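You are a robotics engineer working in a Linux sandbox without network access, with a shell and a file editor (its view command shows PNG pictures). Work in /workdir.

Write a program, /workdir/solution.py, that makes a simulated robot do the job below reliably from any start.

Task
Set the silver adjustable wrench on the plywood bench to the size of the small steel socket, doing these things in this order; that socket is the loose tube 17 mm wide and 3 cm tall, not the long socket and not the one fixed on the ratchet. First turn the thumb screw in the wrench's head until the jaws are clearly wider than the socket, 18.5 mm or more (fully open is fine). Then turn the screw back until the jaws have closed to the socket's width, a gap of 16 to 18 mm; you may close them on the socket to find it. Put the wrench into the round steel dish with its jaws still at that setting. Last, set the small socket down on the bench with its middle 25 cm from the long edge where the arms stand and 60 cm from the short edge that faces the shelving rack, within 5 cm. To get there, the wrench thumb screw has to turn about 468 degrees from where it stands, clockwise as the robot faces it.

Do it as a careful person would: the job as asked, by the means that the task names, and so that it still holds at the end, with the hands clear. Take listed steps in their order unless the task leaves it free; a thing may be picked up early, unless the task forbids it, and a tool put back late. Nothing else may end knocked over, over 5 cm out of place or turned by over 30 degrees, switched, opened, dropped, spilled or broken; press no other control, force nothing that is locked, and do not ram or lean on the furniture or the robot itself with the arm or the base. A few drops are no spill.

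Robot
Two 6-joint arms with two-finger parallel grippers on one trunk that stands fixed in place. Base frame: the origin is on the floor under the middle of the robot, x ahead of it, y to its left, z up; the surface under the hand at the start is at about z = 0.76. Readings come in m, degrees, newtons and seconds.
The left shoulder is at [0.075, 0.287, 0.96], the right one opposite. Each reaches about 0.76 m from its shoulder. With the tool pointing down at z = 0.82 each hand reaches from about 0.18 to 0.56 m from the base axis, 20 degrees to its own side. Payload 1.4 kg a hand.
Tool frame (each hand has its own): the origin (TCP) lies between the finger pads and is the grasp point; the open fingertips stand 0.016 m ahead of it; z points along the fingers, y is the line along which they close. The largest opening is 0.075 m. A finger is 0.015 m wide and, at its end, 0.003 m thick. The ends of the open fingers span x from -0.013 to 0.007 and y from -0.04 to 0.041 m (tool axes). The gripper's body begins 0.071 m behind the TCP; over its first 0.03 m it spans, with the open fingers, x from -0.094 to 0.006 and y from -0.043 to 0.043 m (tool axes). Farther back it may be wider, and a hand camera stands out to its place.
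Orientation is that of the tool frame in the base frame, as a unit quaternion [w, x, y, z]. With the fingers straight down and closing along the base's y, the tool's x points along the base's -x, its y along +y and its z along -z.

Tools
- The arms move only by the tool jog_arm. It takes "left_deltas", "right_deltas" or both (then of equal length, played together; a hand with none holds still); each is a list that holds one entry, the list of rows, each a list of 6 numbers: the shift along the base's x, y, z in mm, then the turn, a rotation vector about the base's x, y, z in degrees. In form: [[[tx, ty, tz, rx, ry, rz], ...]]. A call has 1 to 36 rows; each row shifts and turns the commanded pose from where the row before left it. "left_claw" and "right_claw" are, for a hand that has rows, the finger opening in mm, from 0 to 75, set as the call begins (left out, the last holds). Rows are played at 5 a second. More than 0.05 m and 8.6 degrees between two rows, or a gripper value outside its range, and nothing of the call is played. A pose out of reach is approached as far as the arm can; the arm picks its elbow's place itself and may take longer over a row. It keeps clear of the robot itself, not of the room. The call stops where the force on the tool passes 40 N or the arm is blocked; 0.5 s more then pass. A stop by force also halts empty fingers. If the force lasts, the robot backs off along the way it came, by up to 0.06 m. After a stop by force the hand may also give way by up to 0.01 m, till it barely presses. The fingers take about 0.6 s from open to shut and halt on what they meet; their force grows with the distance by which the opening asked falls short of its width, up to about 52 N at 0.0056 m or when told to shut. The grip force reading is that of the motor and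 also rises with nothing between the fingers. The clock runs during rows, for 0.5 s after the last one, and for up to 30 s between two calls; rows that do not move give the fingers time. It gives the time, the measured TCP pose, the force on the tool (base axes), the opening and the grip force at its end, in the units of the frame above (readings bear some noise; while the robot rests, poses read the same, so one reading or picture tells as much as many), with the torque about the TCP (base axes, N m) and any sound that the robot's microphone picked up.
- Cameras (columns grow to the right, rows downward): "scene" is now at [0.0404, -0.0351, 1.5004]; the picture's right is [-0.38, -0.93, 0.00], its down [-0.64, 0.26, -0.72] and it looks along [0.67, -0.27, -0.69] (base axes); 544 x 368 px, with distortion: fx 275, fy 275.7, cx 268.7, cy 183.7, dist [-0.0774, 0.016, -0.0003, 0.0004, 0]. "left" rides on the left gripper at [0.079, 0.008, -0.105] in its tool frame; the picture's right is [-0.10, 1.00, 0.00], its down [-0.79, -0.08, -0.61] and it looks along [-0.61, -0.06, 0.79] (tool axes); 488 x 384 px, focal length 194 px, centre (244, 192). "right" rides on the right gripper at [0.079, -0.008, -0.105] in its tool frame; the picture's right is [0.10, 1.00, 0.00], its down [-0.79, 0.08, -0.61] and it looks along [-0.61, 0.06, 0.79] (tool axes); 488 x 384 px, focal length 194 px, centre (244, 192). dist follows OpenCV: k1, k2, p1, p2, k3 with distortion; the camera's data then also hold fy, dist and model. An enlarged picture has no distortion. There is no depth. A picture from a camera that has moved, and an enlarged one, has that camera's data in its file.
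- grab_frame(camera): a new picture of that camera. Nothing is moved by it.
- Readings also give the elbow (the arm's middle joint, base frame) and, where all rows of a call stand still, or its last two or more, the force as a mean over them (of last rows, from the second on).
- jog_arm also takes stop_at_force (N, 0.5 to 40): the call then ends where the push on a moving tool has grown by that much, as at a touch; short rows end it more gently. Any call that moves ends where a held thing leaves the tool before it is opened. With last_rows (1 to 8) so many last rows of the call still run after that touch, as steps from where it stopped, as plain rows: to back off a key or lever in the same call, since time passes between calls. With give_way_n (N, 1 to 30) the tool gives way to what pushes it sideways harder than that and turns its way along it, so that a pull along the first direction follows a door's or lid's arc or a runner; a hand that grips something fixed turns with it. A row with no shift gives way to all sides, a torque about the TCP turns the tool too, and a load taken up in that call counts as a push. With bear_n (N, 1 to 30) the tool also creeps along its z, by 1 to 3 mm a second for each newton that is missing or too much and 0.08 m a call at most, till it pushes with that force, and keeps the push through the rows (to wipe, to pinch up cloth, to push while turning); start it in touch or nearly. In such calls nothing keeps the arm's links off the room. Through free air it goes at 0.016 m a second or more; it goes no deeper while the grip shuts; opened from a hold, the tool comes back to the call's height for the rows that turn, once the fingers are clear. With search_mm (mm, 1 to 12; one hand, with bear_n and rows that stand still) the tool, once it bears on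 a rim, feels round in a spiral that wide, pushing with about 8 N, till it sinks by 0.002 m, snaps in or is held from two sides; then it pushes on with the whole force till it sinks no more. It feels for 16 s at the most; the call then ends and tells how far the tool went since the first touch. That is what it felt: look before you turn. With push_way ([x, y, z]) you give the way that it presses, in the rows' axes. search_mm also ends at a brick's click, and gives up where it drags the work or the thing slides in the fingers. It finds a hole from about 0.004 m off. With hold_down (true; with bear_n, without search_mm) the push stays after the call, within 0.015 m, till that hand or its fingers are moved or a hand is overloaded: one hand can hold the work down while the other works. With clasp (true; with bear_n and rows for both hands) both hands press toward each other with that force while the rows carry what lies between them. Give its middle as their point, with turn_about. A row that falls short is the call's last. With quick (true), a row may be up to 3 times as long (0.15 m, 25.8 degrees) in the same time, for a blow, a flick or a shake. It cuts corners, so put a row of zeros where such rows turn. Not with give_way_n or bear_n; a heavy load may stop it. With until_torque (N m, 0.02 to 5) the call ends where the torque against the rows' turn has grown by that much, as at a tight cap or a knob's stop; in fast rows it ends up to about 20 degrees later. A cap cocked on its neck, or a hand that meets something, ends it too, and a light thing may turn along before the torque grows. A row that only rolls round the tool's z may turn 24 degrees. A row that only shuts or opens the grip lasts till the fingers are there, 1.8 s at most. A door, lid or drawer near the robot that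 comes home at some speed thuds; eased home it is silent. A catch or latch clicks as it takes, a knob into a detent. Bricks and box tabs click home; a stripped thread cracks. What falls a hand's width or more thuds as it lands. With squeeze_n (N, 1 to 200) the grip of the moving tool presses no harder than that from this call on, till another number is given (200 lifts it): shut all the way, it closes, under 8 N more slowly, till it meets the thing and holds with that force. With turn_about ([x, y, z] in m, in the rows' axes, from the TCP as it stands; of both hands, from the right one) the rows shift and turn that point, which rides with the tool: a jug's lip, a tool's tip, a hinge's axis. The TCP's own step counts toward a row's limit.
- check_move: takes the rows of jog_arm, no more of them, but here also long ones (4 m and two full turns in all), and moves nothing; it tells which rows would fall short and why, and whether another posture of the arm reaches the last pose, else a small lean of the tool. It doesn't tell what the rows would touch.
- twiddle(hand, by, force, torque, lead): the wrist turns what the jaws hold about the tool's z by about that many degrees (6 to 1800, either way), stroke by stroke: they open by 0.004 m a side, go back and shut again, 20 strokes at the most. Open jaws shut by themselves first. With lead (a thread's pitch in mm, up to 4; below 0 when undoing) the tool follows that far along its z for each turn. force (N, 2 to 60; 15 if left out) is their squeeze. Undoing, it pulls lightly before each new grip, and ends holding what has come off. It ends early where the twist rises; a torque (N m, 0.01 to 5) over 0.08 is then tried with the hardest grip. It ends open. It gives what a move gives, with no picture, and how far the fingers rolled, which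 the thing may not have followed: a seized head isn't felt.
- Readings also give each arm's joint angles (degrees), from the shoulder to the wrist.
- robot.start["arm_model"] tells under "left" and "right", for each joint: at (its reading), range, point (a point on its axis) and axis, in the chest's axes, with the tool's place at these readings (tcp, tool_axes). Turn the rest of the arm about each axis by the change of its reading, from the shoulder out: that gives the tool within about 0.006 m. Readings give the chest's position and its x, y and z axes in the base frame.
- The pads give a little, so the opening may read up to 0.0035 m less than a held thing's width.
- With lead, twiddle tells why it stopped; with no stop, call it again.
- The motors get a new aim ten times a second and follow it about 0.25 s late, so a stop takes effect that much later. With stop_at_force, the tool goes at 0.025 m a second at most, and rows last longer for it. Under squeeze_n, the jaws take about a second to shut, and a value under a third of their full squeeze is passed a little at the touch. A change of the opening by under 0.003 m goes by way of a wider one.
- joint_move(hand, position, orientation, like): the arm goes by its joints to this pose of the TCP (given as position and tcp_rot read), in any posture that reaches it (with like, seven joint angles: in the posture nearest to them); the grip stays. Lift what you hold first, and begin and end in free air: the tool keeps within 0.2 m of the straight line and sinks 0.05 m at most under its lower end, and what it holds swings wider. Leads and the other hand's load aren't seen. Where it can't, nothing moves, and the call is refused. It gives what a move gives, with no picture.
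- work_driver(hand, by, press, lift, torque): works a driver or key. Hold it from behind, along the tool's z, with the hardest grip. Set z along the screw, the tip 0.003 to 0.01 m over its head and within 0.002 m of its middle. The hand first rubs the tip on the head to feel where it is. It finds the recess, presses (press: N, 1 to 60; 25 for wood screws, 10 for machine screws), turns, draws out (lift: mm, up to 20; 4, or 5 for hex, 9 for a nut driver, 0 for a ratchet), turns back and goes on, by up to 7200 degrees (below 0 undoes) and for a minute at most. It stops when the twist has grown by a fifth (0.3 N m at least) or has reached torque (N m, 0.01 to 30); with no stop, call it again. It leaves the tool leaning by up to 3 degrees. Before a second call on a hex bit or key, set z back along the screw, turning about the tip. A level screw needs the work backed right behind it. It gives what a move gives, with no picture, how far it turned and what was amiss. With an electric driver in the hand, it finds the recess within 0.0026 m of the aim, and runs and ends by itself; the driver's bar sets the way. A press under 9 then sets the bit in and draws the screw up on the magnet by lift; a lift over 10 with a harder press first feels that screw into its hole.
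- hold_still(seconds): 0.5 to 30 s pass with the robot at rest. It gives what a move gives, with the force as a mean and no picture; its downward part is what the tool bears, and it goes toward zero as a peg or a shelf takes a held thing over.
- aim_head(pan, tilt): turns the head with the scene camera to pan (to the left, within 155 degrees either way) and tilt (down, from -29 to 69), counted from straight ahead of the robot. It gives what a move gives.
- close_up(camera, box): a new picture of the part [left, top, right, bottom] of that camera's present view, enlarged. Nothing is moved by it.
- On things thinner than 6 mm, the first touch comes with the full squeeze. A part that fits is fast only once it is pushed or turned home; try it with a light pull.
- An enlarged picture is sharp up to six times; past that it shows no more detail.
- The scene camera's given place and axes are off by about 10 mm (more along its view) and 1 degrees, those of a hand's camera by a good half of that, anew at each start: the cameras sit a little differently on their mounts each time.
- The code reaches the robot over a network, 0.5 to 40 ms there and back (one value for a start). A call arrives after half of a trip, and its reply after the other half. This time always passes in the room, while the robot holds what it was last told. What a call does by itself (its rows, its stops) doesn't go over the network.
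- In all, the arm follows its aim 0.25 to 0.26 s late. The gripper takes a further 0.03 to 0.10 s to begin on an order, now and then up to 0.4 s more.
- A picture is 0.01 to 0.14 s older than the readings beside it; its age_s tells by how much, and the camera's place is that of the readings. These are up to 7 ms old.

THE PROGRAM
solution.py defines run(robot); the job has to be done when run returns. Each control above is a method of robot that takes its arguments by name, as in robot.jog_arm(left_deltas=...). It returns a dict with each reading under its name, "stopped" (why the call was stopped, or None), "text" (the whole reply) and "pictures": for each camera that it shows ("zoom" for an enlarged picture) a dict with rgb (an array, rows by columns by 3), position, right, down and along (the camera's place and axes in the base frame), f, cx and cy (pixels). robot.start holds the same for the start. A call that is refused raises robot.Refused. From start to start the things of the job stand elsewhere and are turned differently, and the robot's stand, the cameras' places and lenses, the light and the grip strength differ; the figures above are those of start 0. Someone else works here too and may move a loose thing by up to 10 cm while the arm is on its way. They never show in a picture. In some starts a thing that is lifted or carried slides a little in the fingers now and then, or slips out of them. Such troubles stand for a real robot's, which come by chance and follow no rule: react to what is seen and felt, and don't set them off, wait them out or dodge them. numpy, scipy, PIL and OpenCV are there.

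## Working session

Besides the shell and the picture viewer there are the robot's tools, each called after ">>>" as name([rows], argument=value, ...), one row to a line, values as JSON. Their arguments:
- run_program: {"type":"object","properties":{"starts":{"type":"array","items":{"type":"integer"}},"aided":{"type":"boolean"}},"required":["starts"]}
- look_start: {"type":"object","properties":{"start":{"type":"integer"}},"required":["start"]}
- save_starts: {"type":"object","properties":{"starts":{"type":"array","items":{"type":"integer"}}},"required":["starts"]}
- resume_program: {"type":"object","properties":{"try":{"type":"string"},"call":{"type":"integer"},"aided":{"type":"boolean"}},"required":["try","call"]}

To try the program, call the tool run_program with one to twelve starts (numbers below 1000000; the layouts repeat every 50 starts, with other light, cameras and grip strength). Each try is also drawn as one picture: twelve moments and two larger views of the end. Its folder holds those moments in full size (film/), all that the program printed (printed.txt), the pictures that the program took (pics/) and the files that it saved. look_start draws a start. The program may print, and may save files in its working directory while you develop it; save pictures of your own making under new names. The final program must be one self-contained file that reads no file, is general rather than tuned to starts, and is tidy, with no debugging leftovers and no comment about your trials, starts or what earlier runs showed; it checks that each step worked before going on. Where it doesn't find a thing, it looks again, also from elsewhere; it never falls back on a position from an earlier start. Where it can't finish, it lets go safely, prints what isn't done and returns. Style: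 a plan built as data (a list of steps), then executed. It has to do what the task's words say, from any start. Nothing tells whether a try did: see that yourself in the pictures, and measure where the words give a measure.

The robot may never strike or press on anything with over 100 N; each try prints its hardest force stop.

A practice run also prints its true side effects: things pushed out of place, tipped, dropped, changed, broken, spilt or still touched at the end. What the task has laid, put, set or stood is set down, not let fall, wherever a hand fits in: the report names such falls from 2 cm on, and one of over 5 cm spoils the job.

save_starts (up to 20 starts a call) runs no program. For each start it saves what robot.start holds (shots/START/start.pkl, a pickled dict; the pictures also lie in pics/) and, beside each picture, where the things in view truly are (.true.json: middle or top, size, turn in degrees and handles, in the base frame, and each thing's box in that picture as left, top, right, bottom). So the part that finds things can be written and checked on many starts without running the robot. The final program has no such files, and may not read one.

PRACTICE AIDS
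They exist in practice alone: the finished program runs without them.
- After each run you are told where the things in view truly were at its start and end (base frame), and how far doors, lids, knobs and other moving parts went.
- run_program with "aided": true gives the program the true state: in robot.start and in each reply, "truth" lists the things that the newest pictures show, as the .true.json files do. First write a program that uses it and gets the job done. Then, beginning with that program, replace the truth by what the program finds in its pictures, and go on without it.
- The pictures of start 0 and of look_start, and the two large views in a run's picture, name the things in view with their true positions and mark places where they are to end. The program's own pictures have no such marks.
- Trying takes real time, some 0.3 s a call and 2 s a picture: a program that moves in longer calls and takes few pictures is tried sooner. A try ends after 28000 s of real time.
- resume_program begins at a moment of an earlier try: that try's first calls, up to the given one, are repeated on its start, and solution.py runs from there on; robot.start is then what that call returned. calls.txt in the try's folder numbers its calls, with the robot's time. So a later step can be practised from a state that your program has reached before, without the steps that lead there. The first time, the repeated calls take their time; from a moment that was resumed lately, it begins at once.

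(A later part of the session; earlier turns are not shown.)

```bash
cd /workdir; cat dev/src/c_arm.py dev/src/d_plan.py
```

```text
# ---------------------------------------------------------------- arms

SHOULDER_OUT, UPPER_ARM, FOREARM, ELBOW_KINK, HAND_LINK = 0.020, 0.264, 0.2522, 13.76, 0.0739
WRIST_TO_TCP = np.array([0.044, 0, 0.1664])
# Swing, shoulder, elbow, wrist up and down, wrist sideways, roll.
JOINT_LOW = np.array([-140, -85, 21, -85, -85, -115])
JOINT_HIGH = np.array([140, 115, 170, 85, 85, 115])
JOINT_EASE = np.array([20, 20, 28, 10, 10, 20])     # a joint is at ease this far from its limits
OPEN, SHUT = 0.040, 0.0


class Arm:
    """One arm with its hand camera. Its joints stick, so moves are checked against the readings."""

    def __init__(self, robot, side):
        self.robot, self.side, self.reading = robot, side, robot.start
        points = np.array(robot.start["arm_model"][side]["point"]) + robot.start["chest position"]
        self.base = np.array([*points[0, :2], points[1, 2]])
        self.aim = self.pose
        self.resting_view = View(robot.start["pictures"][side])
        self.mount = np.linalg.inv(self.pose) @ self.resting_view.camera
        self.mount_error = np.zeros(3)
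        self.parked = self.loaded = False

    @property
    def pose(self):
        pose = frame(self.reading[self.side + "_position"])
        pose[:3, :3] = Rotation.from_quat(np.roll(self.reading[self.side + "_tcp_rot"], -1)).as_matrix()
        return pose

    @property
    def opening(self):
        return self.reading[self.side + "_opening"]

    def joints_for(self, poses):
        """Joint angles for one or many tool poses; out of reach, the elbow comes out straight."""
        flat = poses.reshape(-1, 4, 4)
        wrist = flat[:, :3, 3] - flat[:, :3, :3] @ WRIST_TO_TCP - self.base
        swing = np.arctan2(wrist[:, 1], wrist[:, 0])
        hand = Rotation.from_matrix(flat[:, :3, :3] @ frame(pitch=-90)[:3, :3])
        dip, side, roll = (Rotation.from_rotvec(np.outer(-swing, [0, 0, 1])) * hand).as_euler("YZX").T
        out = np.hypot(wrist[:, 0], wrist[:, 1]) - SHOULDER_OUT - HAND_LINK * np.cos(dip)
        up = wrist[:, 2] + HAND_LINK * np.sin(dip)
        bend = np.arccos(np.clip((out ** 2 + up ** 2 - UPPER_ARM ** 2 - FOREARM ** 2)
                                 / (2 * UPPER_ARM * FOREARM), -1, 1))
        shoulder = np.arctan2(out, up) - np.arctan2(FOREARM * np.sin(bend), UPPER_ARM + FOREARM * np.cos(bend))
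        elbow = bend + np.radians(ELBOW_KINK)
        joints = np.stack([swing, shoulder, elbow, dip - shoulder - elbow + np.pi / 2, side, roll], 1)
        return np.degrees(joints).reshape(*poses.shape[:-2], 6)

    def pose_at(self, joints):
        swing, shoulder, elbow, wrist, side, roll = joints
        return (frame(self.base, swing) @ frame((SHOULDER_OUT, 0, 0), pitch=shoulder - 90)
                @ frame((UPPER_ARM, 0, 0), pitch=elbow - ELBOW_KINK)
                @ frame((FOREARM, 0, 0), pitch=wrist + ELBOW_KINK)
                @ frame((HAND_LINK, 0, 0), side, roll=roll) @ frame(pitch=90) @ frame(WRIST_TO_TCP))

    def ease(self, poses):
        """From 1, with all joints at ease, to below 0 where a pose is out of reach."""
        joints = self.joints_for(poses)
        return np.minimum((np.minimum(joints - JOINT_LOW, JOINT_HIGH - joints) / JOINT_EASE).min(-1), 1)

    def play(self, poses, opening=None):
        self.parked = False
        claw = {} if opening is None else {self.side + "_claw": opening / MM}
        for first in range(0, len(poses), 36):
            rows = []
            for pose in poses[first:first + 36]:
                rows.append(np.r_[(pose[:3, 3] - self.aim[:3, 3]) / MM, turn_between(self.aim, pose)].tolist())
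                self.aim = pose
            self.reading = self.robot.jog_arm(**{self.side + "_deltas": [rows]}, **claw)
            if self.reading["stopped"]:
                self.aim = self.pose
                raise Setback(f"the {self.side} arm stopped: {self.reading['stopped']}")

    def set_fingers(self, opening):
        self.play([self.aim] * 5, opening)

    def glide(self, *targets, step=0.015):
        """Move in straight lines, by step a row at most."""
        poses = [self.aim]
        for target in targets:
            start = poses[-1]
            shift, turn = target[:3, 3] - start[:3, 3], turn_between(start, target)
            count = int(max(np.linalg.norm(shift) / step, np.linalg.norm(turn) / 6)) + 1
            for part in np.arange(1, count + 1) / count:
                pose = frame(start[:3, 3] + part * shift)
                pose[:3, :3] = Rotation.from_rotvec(part * turn, degrees=True).as_matrix() @ start[:3, :3]
                poses.append(pose)
        self.play(poses[1:])

    def arc(self, start, end, step):
        """A path on which the joints turn evenly, no lower than a straight one, gentle at its ends."""
        first, last = self.joints_for(start), self.joints_for(end)

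        def path(count):
            poses = [start]
            for part in 0.5 - 0.5 * np.cos(np.linspace(0, np.pi, count + 1)[1:-1]):
                poses.append(self.pose_at(first + part * (last - first)))
                poses[-1][2, 3] = start[2, 3] + part * (end[2, 3] - start[2, 3])
            return poses + [end]

        trial = path(12)
        fastest = max(max(np.linalg.norm(b[:3, 3] - a[:3, 3]) / step, np.linalg.norm(turn_between(a, b)) / 7)
                      for a, b in zip(trial, trial[1:]))
        return path(int(12 * fastest) + 2)[1:]

    def travel(self, target, opening=None):
        self.play(self.arc(self.aim, target, 0.04), opening)

    def settle(self, target, slack, tries=6):
        """Shift the aim until the tool reads within slack (tool axes) of the target's place."""
        for _ in range(tries):
            miss = (target[:3, 3] - self.pose[:3, 3]) @ target[:3, :3]
            if (abs(miss) < slack).all():
                return
            self.glide(frame(target[:3, :3] @ np.where(abs(miss) < 0.6 * np.array(slack), 0, miss)) @ self.aim)

    def reach(self, target, slack=3 * MM):
        if self.ease(target) < 0:
            raise Setback(f"the place is out of the {self.side} arm's reach")
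        self.glide(target)
        self.settle(target, slack)

    def touch_down(self):
        """Lower the hand until it, or what it holds, bears lightly on what is under it."""
        for _ in range(12):
            before = self.pose[2, 3]
            self.glide(raised(self.aim, -4 * MM))
            height = self.pose[2, 3]
            if before - height < 1.2 * MM and height - self.aim[2, 3] > 9 * MM:
                return
        raise Setback("nothing was felt under the hand")

    def park(self):
        """Rise clear of the things and go aside, out of the scene camera's view."""
        if not self.parked:
            self.glide(raised(self.aim, max(0, BENCH_Z + 0.095 - self.aim[2, 3])))
            side = np.sign(self.base[1])
            self.travel(frame((0.17, 0.47 * side, 1.0), 55 * side, 180))
            self.parked = True

    def view(self, points):
        """An enlarged picture that holds these points, and the tool's pose when it was taken."""
        self.resting_view.camera = self.pose @ self.mount @ frame(self.mount_error)
        box = self.resting_view.box_around(points)
        view = View(self.robot.close_up(camera=self.side, box=box)["pictures"]["zoom"])
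        tool = view.camera @ np.linalg.inv(self.mount)
        view.camera = view.camera @ frame(self.mount_error)
        return view, tool

    def sight_fingers(self, spread, starts=((0, 0, 0),)):
        """Correct the camera's place by where it sees the fingers; tells whether it saw them."""
        edges = transform(self.pose, finger_outline(self.opening)[:, 0])
        view, tool = self.view(np.r_[edges + 0.012, edges - 0.012])
        offset = locate_fingers(view, tool, self.opening, spread, starts)
        if offset is not None:
            self.mount_error -= offset
        return offset is not None


# ---------------------------------------------------------------- choosing holds and places

LOOK_HEIGHT = 0.07
Obstacle = namedtuple("Obstacle", "centre radius top")
Leg = namedtuple("Leg", "arm hold start end last")


def tip_down(along, lift, yaw, pitch, lean=0):
    """A tool pose whose fingertips' lowest corner is lift above the floor of the frame."""
    corner = 7 * MM * abs(np.sin(np.radians(pitch))) + OPEN / 3 * abs(np.sin(np.radians(lean)))
    return (frame((along, 0, lift + corner), yaw, roll=lean) @ frame(pitch=180 - pitch)
            @ np.linalg.inv(FINGERTIP))


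# Tool poses in the thing's frame, each with a cost for how awkward it is.
HOLDS = {
    "wrench": [(HANDLE @ tip_down(along, 0, yaw, pitch, lean),
                (along - 0.032) / 0.015 + (pitch / 20) ** 2 + abs(lean) / 3)
               for along in (0.032, 0.046, 0.060) for yaw in (0, 180)
               for pitch in (-10, 0, 10, 20, 30) for lean in (-10, 0, 10)],
    "socket": [(tip_down(0.012 * np.sin(np.radians(pitch)), 6 * MM, 0, pitch), (pitch / 20) ** 2)
               for pitch in (0, 10, 20, 28, 35)],
}
# Turns that leave a thing the same.
SPINS = {"wrench": np.eye(4)[None], "socket": np.array([frame(yaw=yaw) for yaw in range(0, 360, 15)])}
# The shut fingertip on the screw's crest, its y along the stroke that closes the jaws.
ON_SCREW = frame((0, 0, SCREW_CREST), pitch=180) @ np.linalg.inv(FINGERTIP)
# The wrench is longer than the dish is wide: its head goes to the floor, its tail over the rim.
IN_DISH = frame((-0.050, 0, DISH_FLOOR), pitch=-16) @ frame((0.036, 0, 0)) @ np.linalg.inv(HANDLE)


def obstacles(things, *left_out):
    """Upright cylinders round the things."""
    found = []
    for name, pose in things.items():
        if name in left_out:
            continue
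        if name == "wrench":
            spine = transform(pose @ HANDLE, [(along, 0, 0.011) for along in np.arange(-0.015, 0.11, 0.03)])
            found += [Obstacle(point[:2], 0.02, point[2]) for point in spine]
        else:
            rim = SHAPES[name].outline[0]
            found.append(Obstacle(pose[:2, 3], rim[0], BENCH_Z + rim[2]))
    return found


def room(poses, points, around):
    """For each pose, the least distance from these points of it to the obstacles."""
    points = transform(poses, points)
    least = np.ones(points.shape[:-2])
    for centre, radius, top in around:
        aside = np.hypot(points[..., 0] - centre[0], points[..., 1] - centre[1]) - radius
        least = np.minimum(least, np.maximum(aside, points[..., 2] - top).min(-1))
    return least


def footprint(name):
    return pieces(SHAPES[name].outline, 0.01)[:, 0] * [1, 1, 0]


def shortage(have, least, plenty):
    """A cost: nothing where there is plenty, infinite under the least that will do."""
    return np.where(have < least, np.inf, 4 * np.clip((plenty - have) / (plenty - least), 0, 1) ** 2)


def strain(arm, tools, around):
    """The cost of bringing the open hand down to each of these poses."""
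    ease = np.minimum(arm.ease(tools), arm.ease(raised(tools, LOOK_HEIGHT)))
    pitch = np.degrees(np.arcsin(np.clip(-tools[..., 2, 0], -1, 1)))
    cost = shortage(ease, 0, 1) + shortage(np.minimum(38 - pitch, pitch + 27), 0, 15) / 2
    cost[np.isfinite(cost)] += shortage(room(tools[np.isfinite(cost)], hand_points(OPEN), around), 0.006, 0.035)
    return cost


def crowding(name, poses, things, bench):
    """The cost of laying a thing on the bench at each of these poses."""
    from_edge = transform(np.linalg.inv(bench) @ poses, footprint(name))[..., 0].min(-1)
    return (shortage(room(poses, footprint(name), obstacles(things, name)), 0.025, 0.07)
            + shortage(from_edge, 0.03, 0.07))


def first_leg(name, goals, goal_costs, things, bench, arms, held=None):
    """The best way to take a thing to one of the goals, or to a place from which that is possible.

    With held, a leg whose hold has been taken already, only the place is chosen anew.
    """
    holds, hold_costs = (np.array(column) for column in zip(*HOLDS[name]))
    relays = np.array([frame((x, y, BENCH_Z), yaw) for x in np.arange(0.30, 0.52, 0.05)
                       for y in np.arange(-0.15, 0.16, 0.06)
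                       for yaw in (range(0, 360, 30) if SHAPES[name].turns else [0])])
    relay_costs = crowding(name, relays, things, bench)
    ends = np.r_[goals, relays[np.isfinite(relay_costs)]]
    end_costs = np.r_[goal_costs, relay_costs[np.isfinite(relay_costs)]]
    around = obstacles(things, name)

    def table(arm, places):
        """Costs by place, spin and hold. A place above the bench lies in the dish."""
        tools = places[:, None, None] @ SPINS[name][:, None] @ holds
        in_dish = places[:, 2, 3] > BENCH_Z + DISH_FLOOR
        costs = np.empty(tools.shape[:3])
        for chosen, near in ((~in_dish, around), (in_dish, obstacles(things, name, "dish"))):
            if chosen.any():
                costs[chosen] = strain(arm, tools[chosen], near)
        return costs

    puts = [table(arm, ends) for arm in arms]
    onward = np.full(len(ends), 100.0)
    for put in (put.min(1) for put in puts):
        finish = (put[:len(goals)] + goal_costs[:, None]).min(0) + hold_costs
        onward = np.minimum(onward, 6 + (put + finish).min(1))
    onward[:len(goals)] = 0
    best, leg = np.inf if held else 100.0, None
    for arm, put in zip(arms, puts):
        if held:
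            take = np.where((holds == held.hold).all((1, 2)) & (arm is held.arm), 0, np.inf)[None]
        else:
            take = table(arm, things[name][None])[0] + hold_costs
        total = put + take.min(0) + (end_costs + onward)[:, None, None]
        end, spin, hold = np.unravel_index(total.argmin(), total.shape)
        if total.min() < best:
            best = total.min()
            leg = Leg(arm, holds[hold], things[name] @ SPINS[name][take[:, hold].argmin()],
                      ends[end] @ SPINS[name][spin], end < len(goals))
    if leg is None:
        raise Setback(f"neither arm has a way to move the {name}")
    return leg


def work_places(arm):
    """Poses of the wrench in which a stroke over the screw needs only the arm's swing."""
    inward = -np.sign(arm.base[1])
    return np.array([frame((*arm.base[:2], BENCH_Z), inward * swing) @ frame((out, 0, 0))
                     for swing in range(-10, 66, 5) for out in (0.37, 0.40, 0.43, 0.46)])


def suits_stroking(arm, wrench, around):
    outward = transform(np.linalg.inv(level(wrench)), arm.base)[:2] * -1
    return (0.33 < np.linalg.norm(outward) < 0.485 and abs(bearing(outward)) < 17
            and room(wrench @ ON_SCREW, hand_points(SHUT), around) > 0.015)
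```

```bash
cd /workdir; cat dev/src/e_job.py; cat dev/dbg.py
```

```text
# ---------------------------------------------------------------- the job

HEAD_POSES = ((0, 58), (-14, 54), (14, 62))
HOVER = 6 * MM                      # the fingertip waits this far above the screw
LEAD_IN, STROKE_END = 1 * MM, {-1: 4.3 * MM, 1: 5 * MM}


class Job:
    def __init__(self, robot):
        self.robot = robot
        self.arms = [Arm(robot, "left"), Arm(robot, "right")]
        self.scene = self.bench = None
        self.scene_error = np.eye(4)
        self.things = {}
        self.wrench_stowed = False
        self.setting = None

    # ------------------------------------------------------------ looking

    def calibrate(self):
        """Find where each hand camera sits, from its picture of the fingers."""
        starts = [(x * MM, y * MM, 0) for x in (-8, -4, 0, 4, 8) for y in (-8, -4, 0, 4, 8)]
        for arm in self.arms:
            for shift in ((0, 0, 0), (0.05, 0.05, -0.05), (0.03, -0.1, 0), (-0.05, 0.05, 0.03)):
                arm.glide(frame(shift) @ arm.aim)
                arm.set_fingers(OPEN + 0.005)
                if arm.sight_fingers([0.006, 0.006, 0.008], starts):
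                    break
            else:
                raise Setback(f"the {arm.side} camera does not show its fingers")

    def find_bench(self, head_poses=HEAD_POSES):
        """Find the bench's edges. Its top is level and of known height, which trues the camera."""
        self.park()
        for pan, tilt in head_poses:
            self.robot.aim_head(pan=pan, tilt=tilt)
            self.scene = View(self.robot.grab_frame(camera="scene")["pictures"]["scene"])
            bench = locate_bench(self.scene)
            if bench is not None:
                about_camera = frame(self.scene.camera[:3, 3])
                upright = frame()
                upright[:3, :3] = level(bench)[:3, :3] @ bench[:3, :3].T
                upright = about_camera @ upright @ np.linalg.inv(about_camera)
                self.scene_error = raised(upright, BENCH_Z - (upright @ bench)[2, 3])
                self.bench = self.scene_error @ bench
                return
        raise Setback("the bench's edges were not found")

    def survey(self):
        """Find the things with the scene camera, turning the head if some stay hidden."""
        self.park()
        for turn in range(len(HEAD_POSES)):
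            if turn:
                self.find_bench(HEAD_POSES[turn:])
            missing = self.scan()
            if not missing:
                return
        raise Setback("not found: " + ", ".join(missing))

    def scan(self):
        """Look where the things last were, then all over the bench's front; tells what is missing."""
        missing = [name for name in SHAPES if not (name == "wrench" and self.wrench_stowed)]
        spots = [(0.47, -0.07), (0.38, 0.14), (0.38, -0.24), (0.62, 0.14), (0.62, -0.24), (0.47, -0.07)]
        if self.things:
            spots.insert(0, np.mean([pose[:2, 3] for pose in self.things.values()], 0))
        for spot in spots:
            near = frame((*spot, BENCH_Z))
            box = self.scene.box_around(transform(near, circle(0.21, 0)))
            view = View(self.robot.close_up(camera="scene", box=box)["pictures"]["zoom"], self.scene_error)
            for inner, outer in ((-0.03, -0.4), (0.54, 1.2)):
                view.hide(transform(self.bench, [(x, y, 0) for x in (inner, outer) for y in (-0.1, -1.4)]), 0)
            for name in SHAPES:
                seen = locate(view, name, near, 0.28, height_doubt=1 * MM) if name in missing else None
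                if seen:
                    self.note(name, frame((*seen.pose[:2, 3], BENCH_Z), bearing(seen.pose[:3, 0])))
                    missing.remove(name)
                if name in missing:
                    break
                view.hide(transform(self.things[name], SHAPES[name].outline), 6 * MM)
            if not missing:
                break
        return missing

    def note(self, name, pose):
        if name == "dish" and self.wrench_stowed:
            self.things["wrench"] = frame(pose[:3, 3] - self.things[name][:3, 3]) @ self.things["wrench"]
        self.things[name] = pose

    def look(self, arm, name, near, reach):
        """Find a thing near where it is expected, with the hand camera."""
        outline = SHAPES[name].outline
        for margin in (reach + 5 * MM, reach + 0.03):
            view, tool = arm.view(transform(near, (outline[:, None] + circle(margin, 0, 8)).reshape(-1, 3)))
            view.hide_hand(tool, arm.opening)
            seen = locate(view, name, near, margin - 5 * MM, 15)
            if seen:
                return seen
        raise Setback(f"the {name} is not where it was")

    def approach(self, arm, name, pose, hold, opening, heights):
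        """Come down over a thing in stages, finding it anew at each; gives its pose."""
        self.park(but=arm)
        arm.travel(raised(pose @ hold, LOOK_HEIGHT), opening)
        seen = self.look(arm, name, pose, 0.03).pose
        self.agree_with_hand(frame((*(seen[:2, 3] - pose[:2, 3]), 0)))
        for height in heights:
            arm.reach(raised(seen @ hold, height))
            seen = self.look(arm, name, seen, 0.012).pose
        return seen

    def agree_with_hand(self, shift):
        """Shift all that the scene camera has seen to where the hand camera finds it."""
        self.scene_error, self.bench = shift @ self.scene_error, shift @ self.bench
        self.things = {name: shift @ pose for name, pose in self.things.items()}

    def look_round(self, arm, name, hold):
        """See what stands near the loaded hand; gives the names of the things seen."""
        under = frame((*arm.pose[:2, 3], BENCH_Z))
        view, tool = arm.view(transform(under, circle(0.13, 0.03)))
        view.hide_hand(tool, arm.opening)
        load = tool @ np.linalg.inv(hold)
        view.hide(transform(load, SHAPES[name].outline[8:15] if name == "wrench" else SHAPES[name].outline), 6 * MM)
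        names = []
        for other in ("dish", "socket"):
            seen = locate(view, other, under, 0.12) if other != name else None
            if seen:
                self.note(other, frame((*seen.pose[:2, 3], BENCH_Z)))
                names.append(other)
        return names

    # ------------------------------------------------------------ moving things

    def park(self, but=None):
        for arm in self.arms:
            if arm is not but:
                arm.park()

    def pick(self, name, leg):
        arm = leg.arm
        pose = self.approach(arm, name, leg.start, leg.hold, OPEN, [{"wrench": 0.022, "socket": 0.034}[name]])
        arm.reach(pose @ leg.hold, np.array([3, 2.5, 1.5]) * MM)
        arm.set_fingers(SHUT)
        arm.loaded = True
        self.check_grip(arm, name)

    def check_grip(self, arm, name):
        if not 0.010 < arm.opening < 0.021:
            raise Setback(f"the {name} is not in the fingers")

    def carry(self, name, leg):
        """Take the load over the leg's end, as low as the things on the way allow."""
        arm, end = leg.arm, leg.end @ leg.hold
        points = np.r_[hand_points(OPEN), transform(np.linalg.inv(leg.hold), footprint(name))]
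        lift = arm.aim[2, 3] - BENCH_Z - leg.hold[2, 3]
        for height in (0.025, 0.038, 0.050, 0.062, LOOK_HEIGHT):
            start = raised(arm.aim, max(0, height - lift))
            path = arm.arc(start, raised(end, height), 0.025)
            if room(np.array(path), points, obstacles(self.things, name)).min() > 0.018:
                break
        arm.glide(start, step=0.01)
        arm.play(path)
        self.check_grip(arm, name)

    def set_down(self, name, leg):
        arm = leg.arm
        arm.reach(raised(leg.end @ leg.hold, 0.012))
        arm.touch_down()
        self.check_grip(arm, name)
        arm.set_fingers(OPEN)
        arm.loaded = False
        arm.glide(raised(arm.aim, 0.05), step=0.01)
        self.things[name] = leg.end

    def move(self, name, goals):
        """Take a thing to one of goals(), or as far as one hand can; tells whether it got there."""
        leg = first_leg(name, *goals(), self.things, self.bench, self.arms)
        self.pick(name, leg)
        for _ in range(4):
            leg = first_leg(name, *goals(), self.things, self.bench, self.arms, leg)
            self.carry(name, leg)
            before = dict(self.things)
            self.look_round(leg.arm, name, leg.hold)
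            shifts = {other: apart(before[other], self.things[other]) for other in before}
            if max(shifts.values()) < 0.02:
                break
        if leg.end[2, 3] > BENCH_Z + DISH_FLOOR:
            leg = leg._replace(end=self.things["dish"] @ np.linalg.inv(before["dish"]) @ leg.end)
        self.set_down(name, leg)
        return leg.last

    def let_go(self):
        """Set down whatever a hand still holds and take both hands away."""
        for arm in self.arms:
            if arm.loaded and arm.opening > 0.004:
                arm.glide(raised(arm.aim, min(0, BENCH_Z + 0.045 - arm.aim[2, 3])), step=0.005)
                arm.touch_down()
            if arm.loaded:
                arm.set_fingers(OPEN)
                arm.loaded = False
            arm.park()

    # ------------------------------------------------------------ the thumb screw

    def lay_out_wrench(self):
        """Lay the wrench where an arm can stroke its screw; gives that arm."""
        def goals():
            places = [work_places(arm) for arm in self.arms]
            costs = [crowding("wrench", poses, self.things, self.bench) + extra
                     + strain(arm, poses @ ON_SCREW, obstacles(self.things, "wrench"))
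                     for arm, poses, extra in zip(self.arms, places, (3, 0))]
            return np.concatenate(places), np.concatenate(costs)

        for _ in range(4):
            self.survey()
            for arm in self.arms[::-1]:
                if suits_stroking(arm, self.things["wrench"], obstacles(self.things, "wrench")):
                    return arm
            self.move("wrench", goals)
        raise Setback("the wrench could not be laid out for turning")

    def inspect(self, arm, wrench):
        """The wrench's pose and gap, seen from just above the screw."""
        for margin in (0.008, 0.02):
            head = np.r_[WRENCH_BODY[WRENCH_BODY[:, 1] < 0.03], transform(HANDLE, [(0.04, 0, 0.008)])]
            view, tool = arm.view(transform(wrench, (head[:, None] + circle(margin, 0, 8)).reshape(-1, 3)))
            offset = locate_fingers(view, tool, SHUT, [1.5 * MM, 0.3 * MM, 0.1 * MM])
            if offset is not None:
                arm.mount_error -= offset
                view.camera = view.camera @ frame(-offset)
            view.hide_hand(tool, SHUT)
            seen = locate(view, "wrench", wrench, margin, 12)
            if seen and seen.gap is not None:
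                return seen
        raise Setback("the wrench's jaws are not in sight")

    def set_jaws(self, least, most):
        """Roll the screw with the fingertip until the gap lies between least and most."""
        if self.setting is None:
            arm = self.lay_out_wrench()
            wrench = self.approach(arm, "wrench", self.things["wrench"], ON_SCREW, SHUT, [0.025])
            arm.reach(raised(wrench @ ON_SCREW, HOVER), 2 * MM)
        else:
            arm, wrench = self.setting
        self.setting = None
        drift, press, last_gap = np.array([-2 * MM, 0, 0]), 13 * MM, None
        for _ in range(40):
            wrench, gap = self.inspect(arm, wrench)
            if least <= gap <= most:
                self.things["wrench"] = frame((*wrench[:2, 3], BENCH_Z), bearing(wrench[:3, 0]))
                self.setting = arm, wrench
                return
            if last_gap is not None and abs(gap - last_gap) < 0.12 * MM:
                press = min(press + 2 * MM, 24 * MM)
            drift = self.stroke(arm, wrench @ ON_SCREW, 1 if gap > most else -1, drift, press)
            last_gap = gap
        raise Setback("the screw does not follow the fingertip")

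    def stroke(self, arm, crest, way, drift, press):
        """One stroke: toward the handle (way 1) closes the jaws, toward the jaws (-1) opens them.

        Gives how far the fingertip drifted on coming down, to be allowed for next time.
        """
        def off_crest():
            return transform(np.linalg.inv(crest), arm.pose[:3, 3]) * [1, 1, 0]

        landing = crest @ frame(np.array([0, -way * LEAD_IN, 0]) - drift)
        turned = crest.copy()
        turned[:3, 3] = arm.aim[:3, 3]
        if np.linalg.norm(turn_between(arm.aim, turned)) > 4:
            arm.glide(turned)
        arm.settle(raised(landing, HOVER), np.array([2, 0.5, 3]) * MM, 8)
        above, before = arm.aim, off_crest()
        arm.glide(raised(above, crest[2, 3] - press - above[2, 3]), step=0.008)
        drift = (drift + off_crest() - before) / 2
        for extra in (1.5 * MM, 0.5 * MM, 0.5 * MM):
            left = STROKE_END[way] - way * off_crest()[1]
            if left < 0.8 * MM:
                break
            arm.glide(arm.aim @ frame((0, way * (left + extra), 0)), step=2 * MM)
        arm.glide(raised(arm.aim, above[2, 3] - arm.aim[2, 3]), raised(arm.aim, above[2, 3] - arm.aim[2, 3]),
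                  above, step=0.012)
        return drift

    # ------------------------------------------------------------ putting away

    def stow_wrench(self):
        def goals():
            poses = np.array([self.things["dish"] @ frame(yaw=yaw) @ IN_DISH for yaw in range(0, 360, 10)])
            tails = transform(poses @ HANDLE, [(WRENCH_TAIL, 0, 0)])[:, 0, :2]
            return poses, shortage(np.linalg.norm(tails - self.things["socket"][:2, 3], axis=1), 0.03, 0.13)

        self.setting = None
        for _ in range(3):
            self.survey()
            if self.move("wrench", goals):
                self.wrench_stowed = True
                return
        raise Setback("the wrench did not get to the dish")

    def place_socket(self, from_long_edge, from_short_edge):
        def spot():
            return self.bench @ frame((from_long_edge, -from_short_edge, 0))

        def goals():
            return spot()[None], np.zeros(1)

        for _ in range(5):
            self.survey()
            if apart(self.things["socket"], spot()) < 0.022:
                return
            self.move("socket", goals)
        raise Setback("the socket did not get to its place")


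# ---------------------------------------------------------------- the plan

Step = namedtuple("Step", "words action arguments")
PLAN = [
    Step("calibrate the hand cameras", Job.calibrate, ()),
    Step("find the bench", Job.find_bench, ()),
    Step("open the jaws", Job.set_jaws, (0.0198, 0.0225)),
    Step("close the jaws to the socket's width", Job.set_jaws, (0.0165, 0.0173)),
    Step("put the wrench into the dish", Job.stow_wrench, ()),
    Step("set the socket down at its place", Job.place_socket, (0.25, 0.60)),
    Step("take the hands away", Job.park, ()),
]
ATTEMPTS = 6


def run(robot):
    job = Job(robot)
    for index, step in enumerate(PLAN):
        for _ in range(ATTEMPTS):
            try:
                step.action(job, *step.arguments)
                break
            except (Setback, robot.Refused) as trouble:
                print(f"Setback while trying to {step.words}: {trouble}")
                job.let_go()
        else:
            print("Not done: " + "; ".join(left.words for left in PLAN[index:]))
            return
    print("Done.")


# ================= development logging (not part of the final program)
import pickle, traceback
np.set_printoptions(precision=1, suppress=True, linewidth=200)
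class _D: truth = {}; shots = []; clock = 0; raw = []; keep = False
class _Robot:
    def __init__(s, r):
        s._r = r; s.start = dict(r.start); s.Refused = r.Refused; s.n = 0
        s._take(r.start)
    def _take(s, o):
        for t in o.get('truth') or []: _D.truth[t['name']] = t
        _D.clock = o.get('clock', _D.clock)
    def __getattr__(s, k):
        f = getattr(s._r, k)
        def g(**a):
            o = f(**a); s._take(o); s.n += 1; _D.n = s.n
            if k == 'jog_arm':
                ex = [l for l in o['text'].split('\n') if l and not l.startswith(('clock', 'left_', 'right_', 'chest', 'head', 'left joints', 'right joints'))]
                if o['stopped'] or ex: _p('>>', o['stopped'], ex)
            return o
        return g
def _p(*a): print(f'{_D.clock:6.1f} #{getattr(_D, "n", 0)}', *a)
def _true(name):
    t = _D.truth.get({'wrench': 'adjustable wrench', 'dish': 'steel parts dish', 'socket': 'small 7/16 inch socket'}[name])
    if t is None: return None
    if name == 'wrench': return frame([*t['centre'][:2], BENCH_Z], t['yaw']) @ frame((0.039, 0.001, 0), 115)
    return frame([*t['centre'][:2], BENCH_Z])
def _tgap():
    t = _D.truth.get('wrench thumb screw')
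    return float('nan') if t is None else t['now'] * 3.4 / 360
_vi = View.__init__
def _vinit(s, picture, correction=np.eye(4)):
    _vi(s, picture, correction); s.rgb = picture['rgb']; s.pic = picture
View.__init__ = _vinit
_fo = fit_outline
def fit_outline(view, image, outline, *a):
    f = _fo(view, image, outline, *a); _D.last = (f, outline(f.values).mean(1)); return f
def _shot(view, label):
    im = np.ascontiguousarray(view.rgb[..., ::-1]).copy()
    if _D.last:
        f, P = _D.last
        for u, g, s in zip(view.project(P), f.on_edge, f.seen):
            if abs(u).max() < 3000: cv2.circle(im, tuple(int(k) for k in np.round(u * 8)), 6, (0, 200, 0) if g else (0, 0, 255) if s else (255, 0, 0), -1, cv2.LINE_AA, 3)
    cv2.putText(im, f'{_D.clock:.0f} {label}', (5, 20), 0, 0.6, (0, 0, 255), 2)
    _D.shots.append((label, cv2.imencode('.jpg', im, [1, 88])[1]))
_lo = locate
def locate(view, name, near, reach, *a, **k):
    _D.last = None
    r = _lo(view, name, near, reach, *a, **k); t = _true(name); f = _D.last and _D.last[0]
    who = sys._getframe(1).f_code.co_name
    q = f'{f.seen.mean():.2f} {share(f):.2f}' if f else '-'
    if r is None:
        if who != 'look_round': _p(who, name, 'NOT FOUND', q)
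    else:
        d = '' if t is None else f'err {(r.pose[:3,3]-t[:3,3])*1000}' + (f' yaw {(bearing(r.pose[:3,0])-bearing(t[:3,0])+180)%360-180:.1f}' if name == 'wrench' else '')
        _p(who, name, q, r.pose[:3, 3] * 1000, d, (f'gap {r.gap*1000:.2f} true {_tgap():.2f}' if r.gap else ''))
    if r is not None or who != 'look_round': _shot(view, f'{who} {name} {q}' + ('' if r else ' NO'))
    if r is None and who in ('look', 'inspect') or _D.keep: _D.raw.append((who, name, view.pic, view.camera, view.clear.astype(np.uint8), near, reach, _tgap()))
    return r
import sys
_sf = Arm.sight_fingers
def _sfw(s, *a):
    r = _sf(s, *a); _p('fingers', s.side, r, s.mount_error * 1000); return r
Arm.sight_fingers = _sfw
_fl = first_leg
def first_leg(name, *a):
    l = _fl(name, *a); A = l.start @ l.hold; B = l.end @ l.hold
    _p('leg', name, l.arm.side, A[:3, 3] * 1000, f'p{np.degrees(np.arcsin(-A[2,0])):.0f} y{bearing(-A[:3,0]):.0f} ->', B[:3, 3] * 1000, f'p{np.degrees(np.arcsin(-B[2,0])):.0f} y{bearing(-B[:3,0]):.0f}', 'last' if l.last else 'VIA'); return l
_gl = Arm.glide
def _glw(s, *t, **k):
    _gl(s, *t, **k); who = sys._getframe(1).f_code.co_name
    if getattr(_D, 'crest', None) is not None:
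        I = np.linalg.inv(_D.crest); _D.trace.append(f"{who[:2]}{transform(I, s.aim[:3,3])*1000}>{transform(I, s.pose[:3,3])*1000}")
    elif who == 'touch_down': _D.td.append(f'{(s.aim[2,3]-BENCH_Z)*1000:.1f}>{(s.pose[2,3]-BENCH_Z)*1000:.1f}')
Arm.glide = _glw
_td = Arm.touch_down
def _tdw(s):
    _D.td = [f'{(s.aim[2,3]-BENCH_Z)*1000:.1f}>{(s.pose[2,3]-BENCH_Z)*1000:.1f}']
    try: _td(s)
    finally: _p('touch', ' '.join(_D.td), s.reading[s.side + '_contact_force'])
Arm.touch_down = _tdw
_se = Arm.set_fingers
def _sew(s, o):
    _se(s, o); _p('fingers to', o, s.opening, 'at', s.pose[:3, 3] * 1000, 'aim', (s.aim[:3, 3] - s.pose[:3, 3]) * 1000)
Arm.set_fingers = _sew
_st = Job.stroke
def _stw(s, arm, crest, *a):
    _D.crest = crest; _D.trace = []
    try: return _st(s, arm, crest, *a)
    finally: _D.crest = None; _p('  stroke', a[0], ' '.join(_D.trace), 'mount', arm.mount_error * 1000)
Job.stroke = _stw
_run = run
def run(robot):
    try: _run(_Robot(robot))
    except Exception: traceback.print_exc(file=sys.stdout)
    finally:
        _p('end', {k: {a: b for a, b in v.items() if a in ('centre', 'tilt', 'now', 'foot_top_z')} for k, v in _D.truth.items() if 'wrench' in k or 'dish' in k or 'small' in k})
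        pickle.dump((_D.shots, _D.raw), open('shots.pkl', 'wb'))
```

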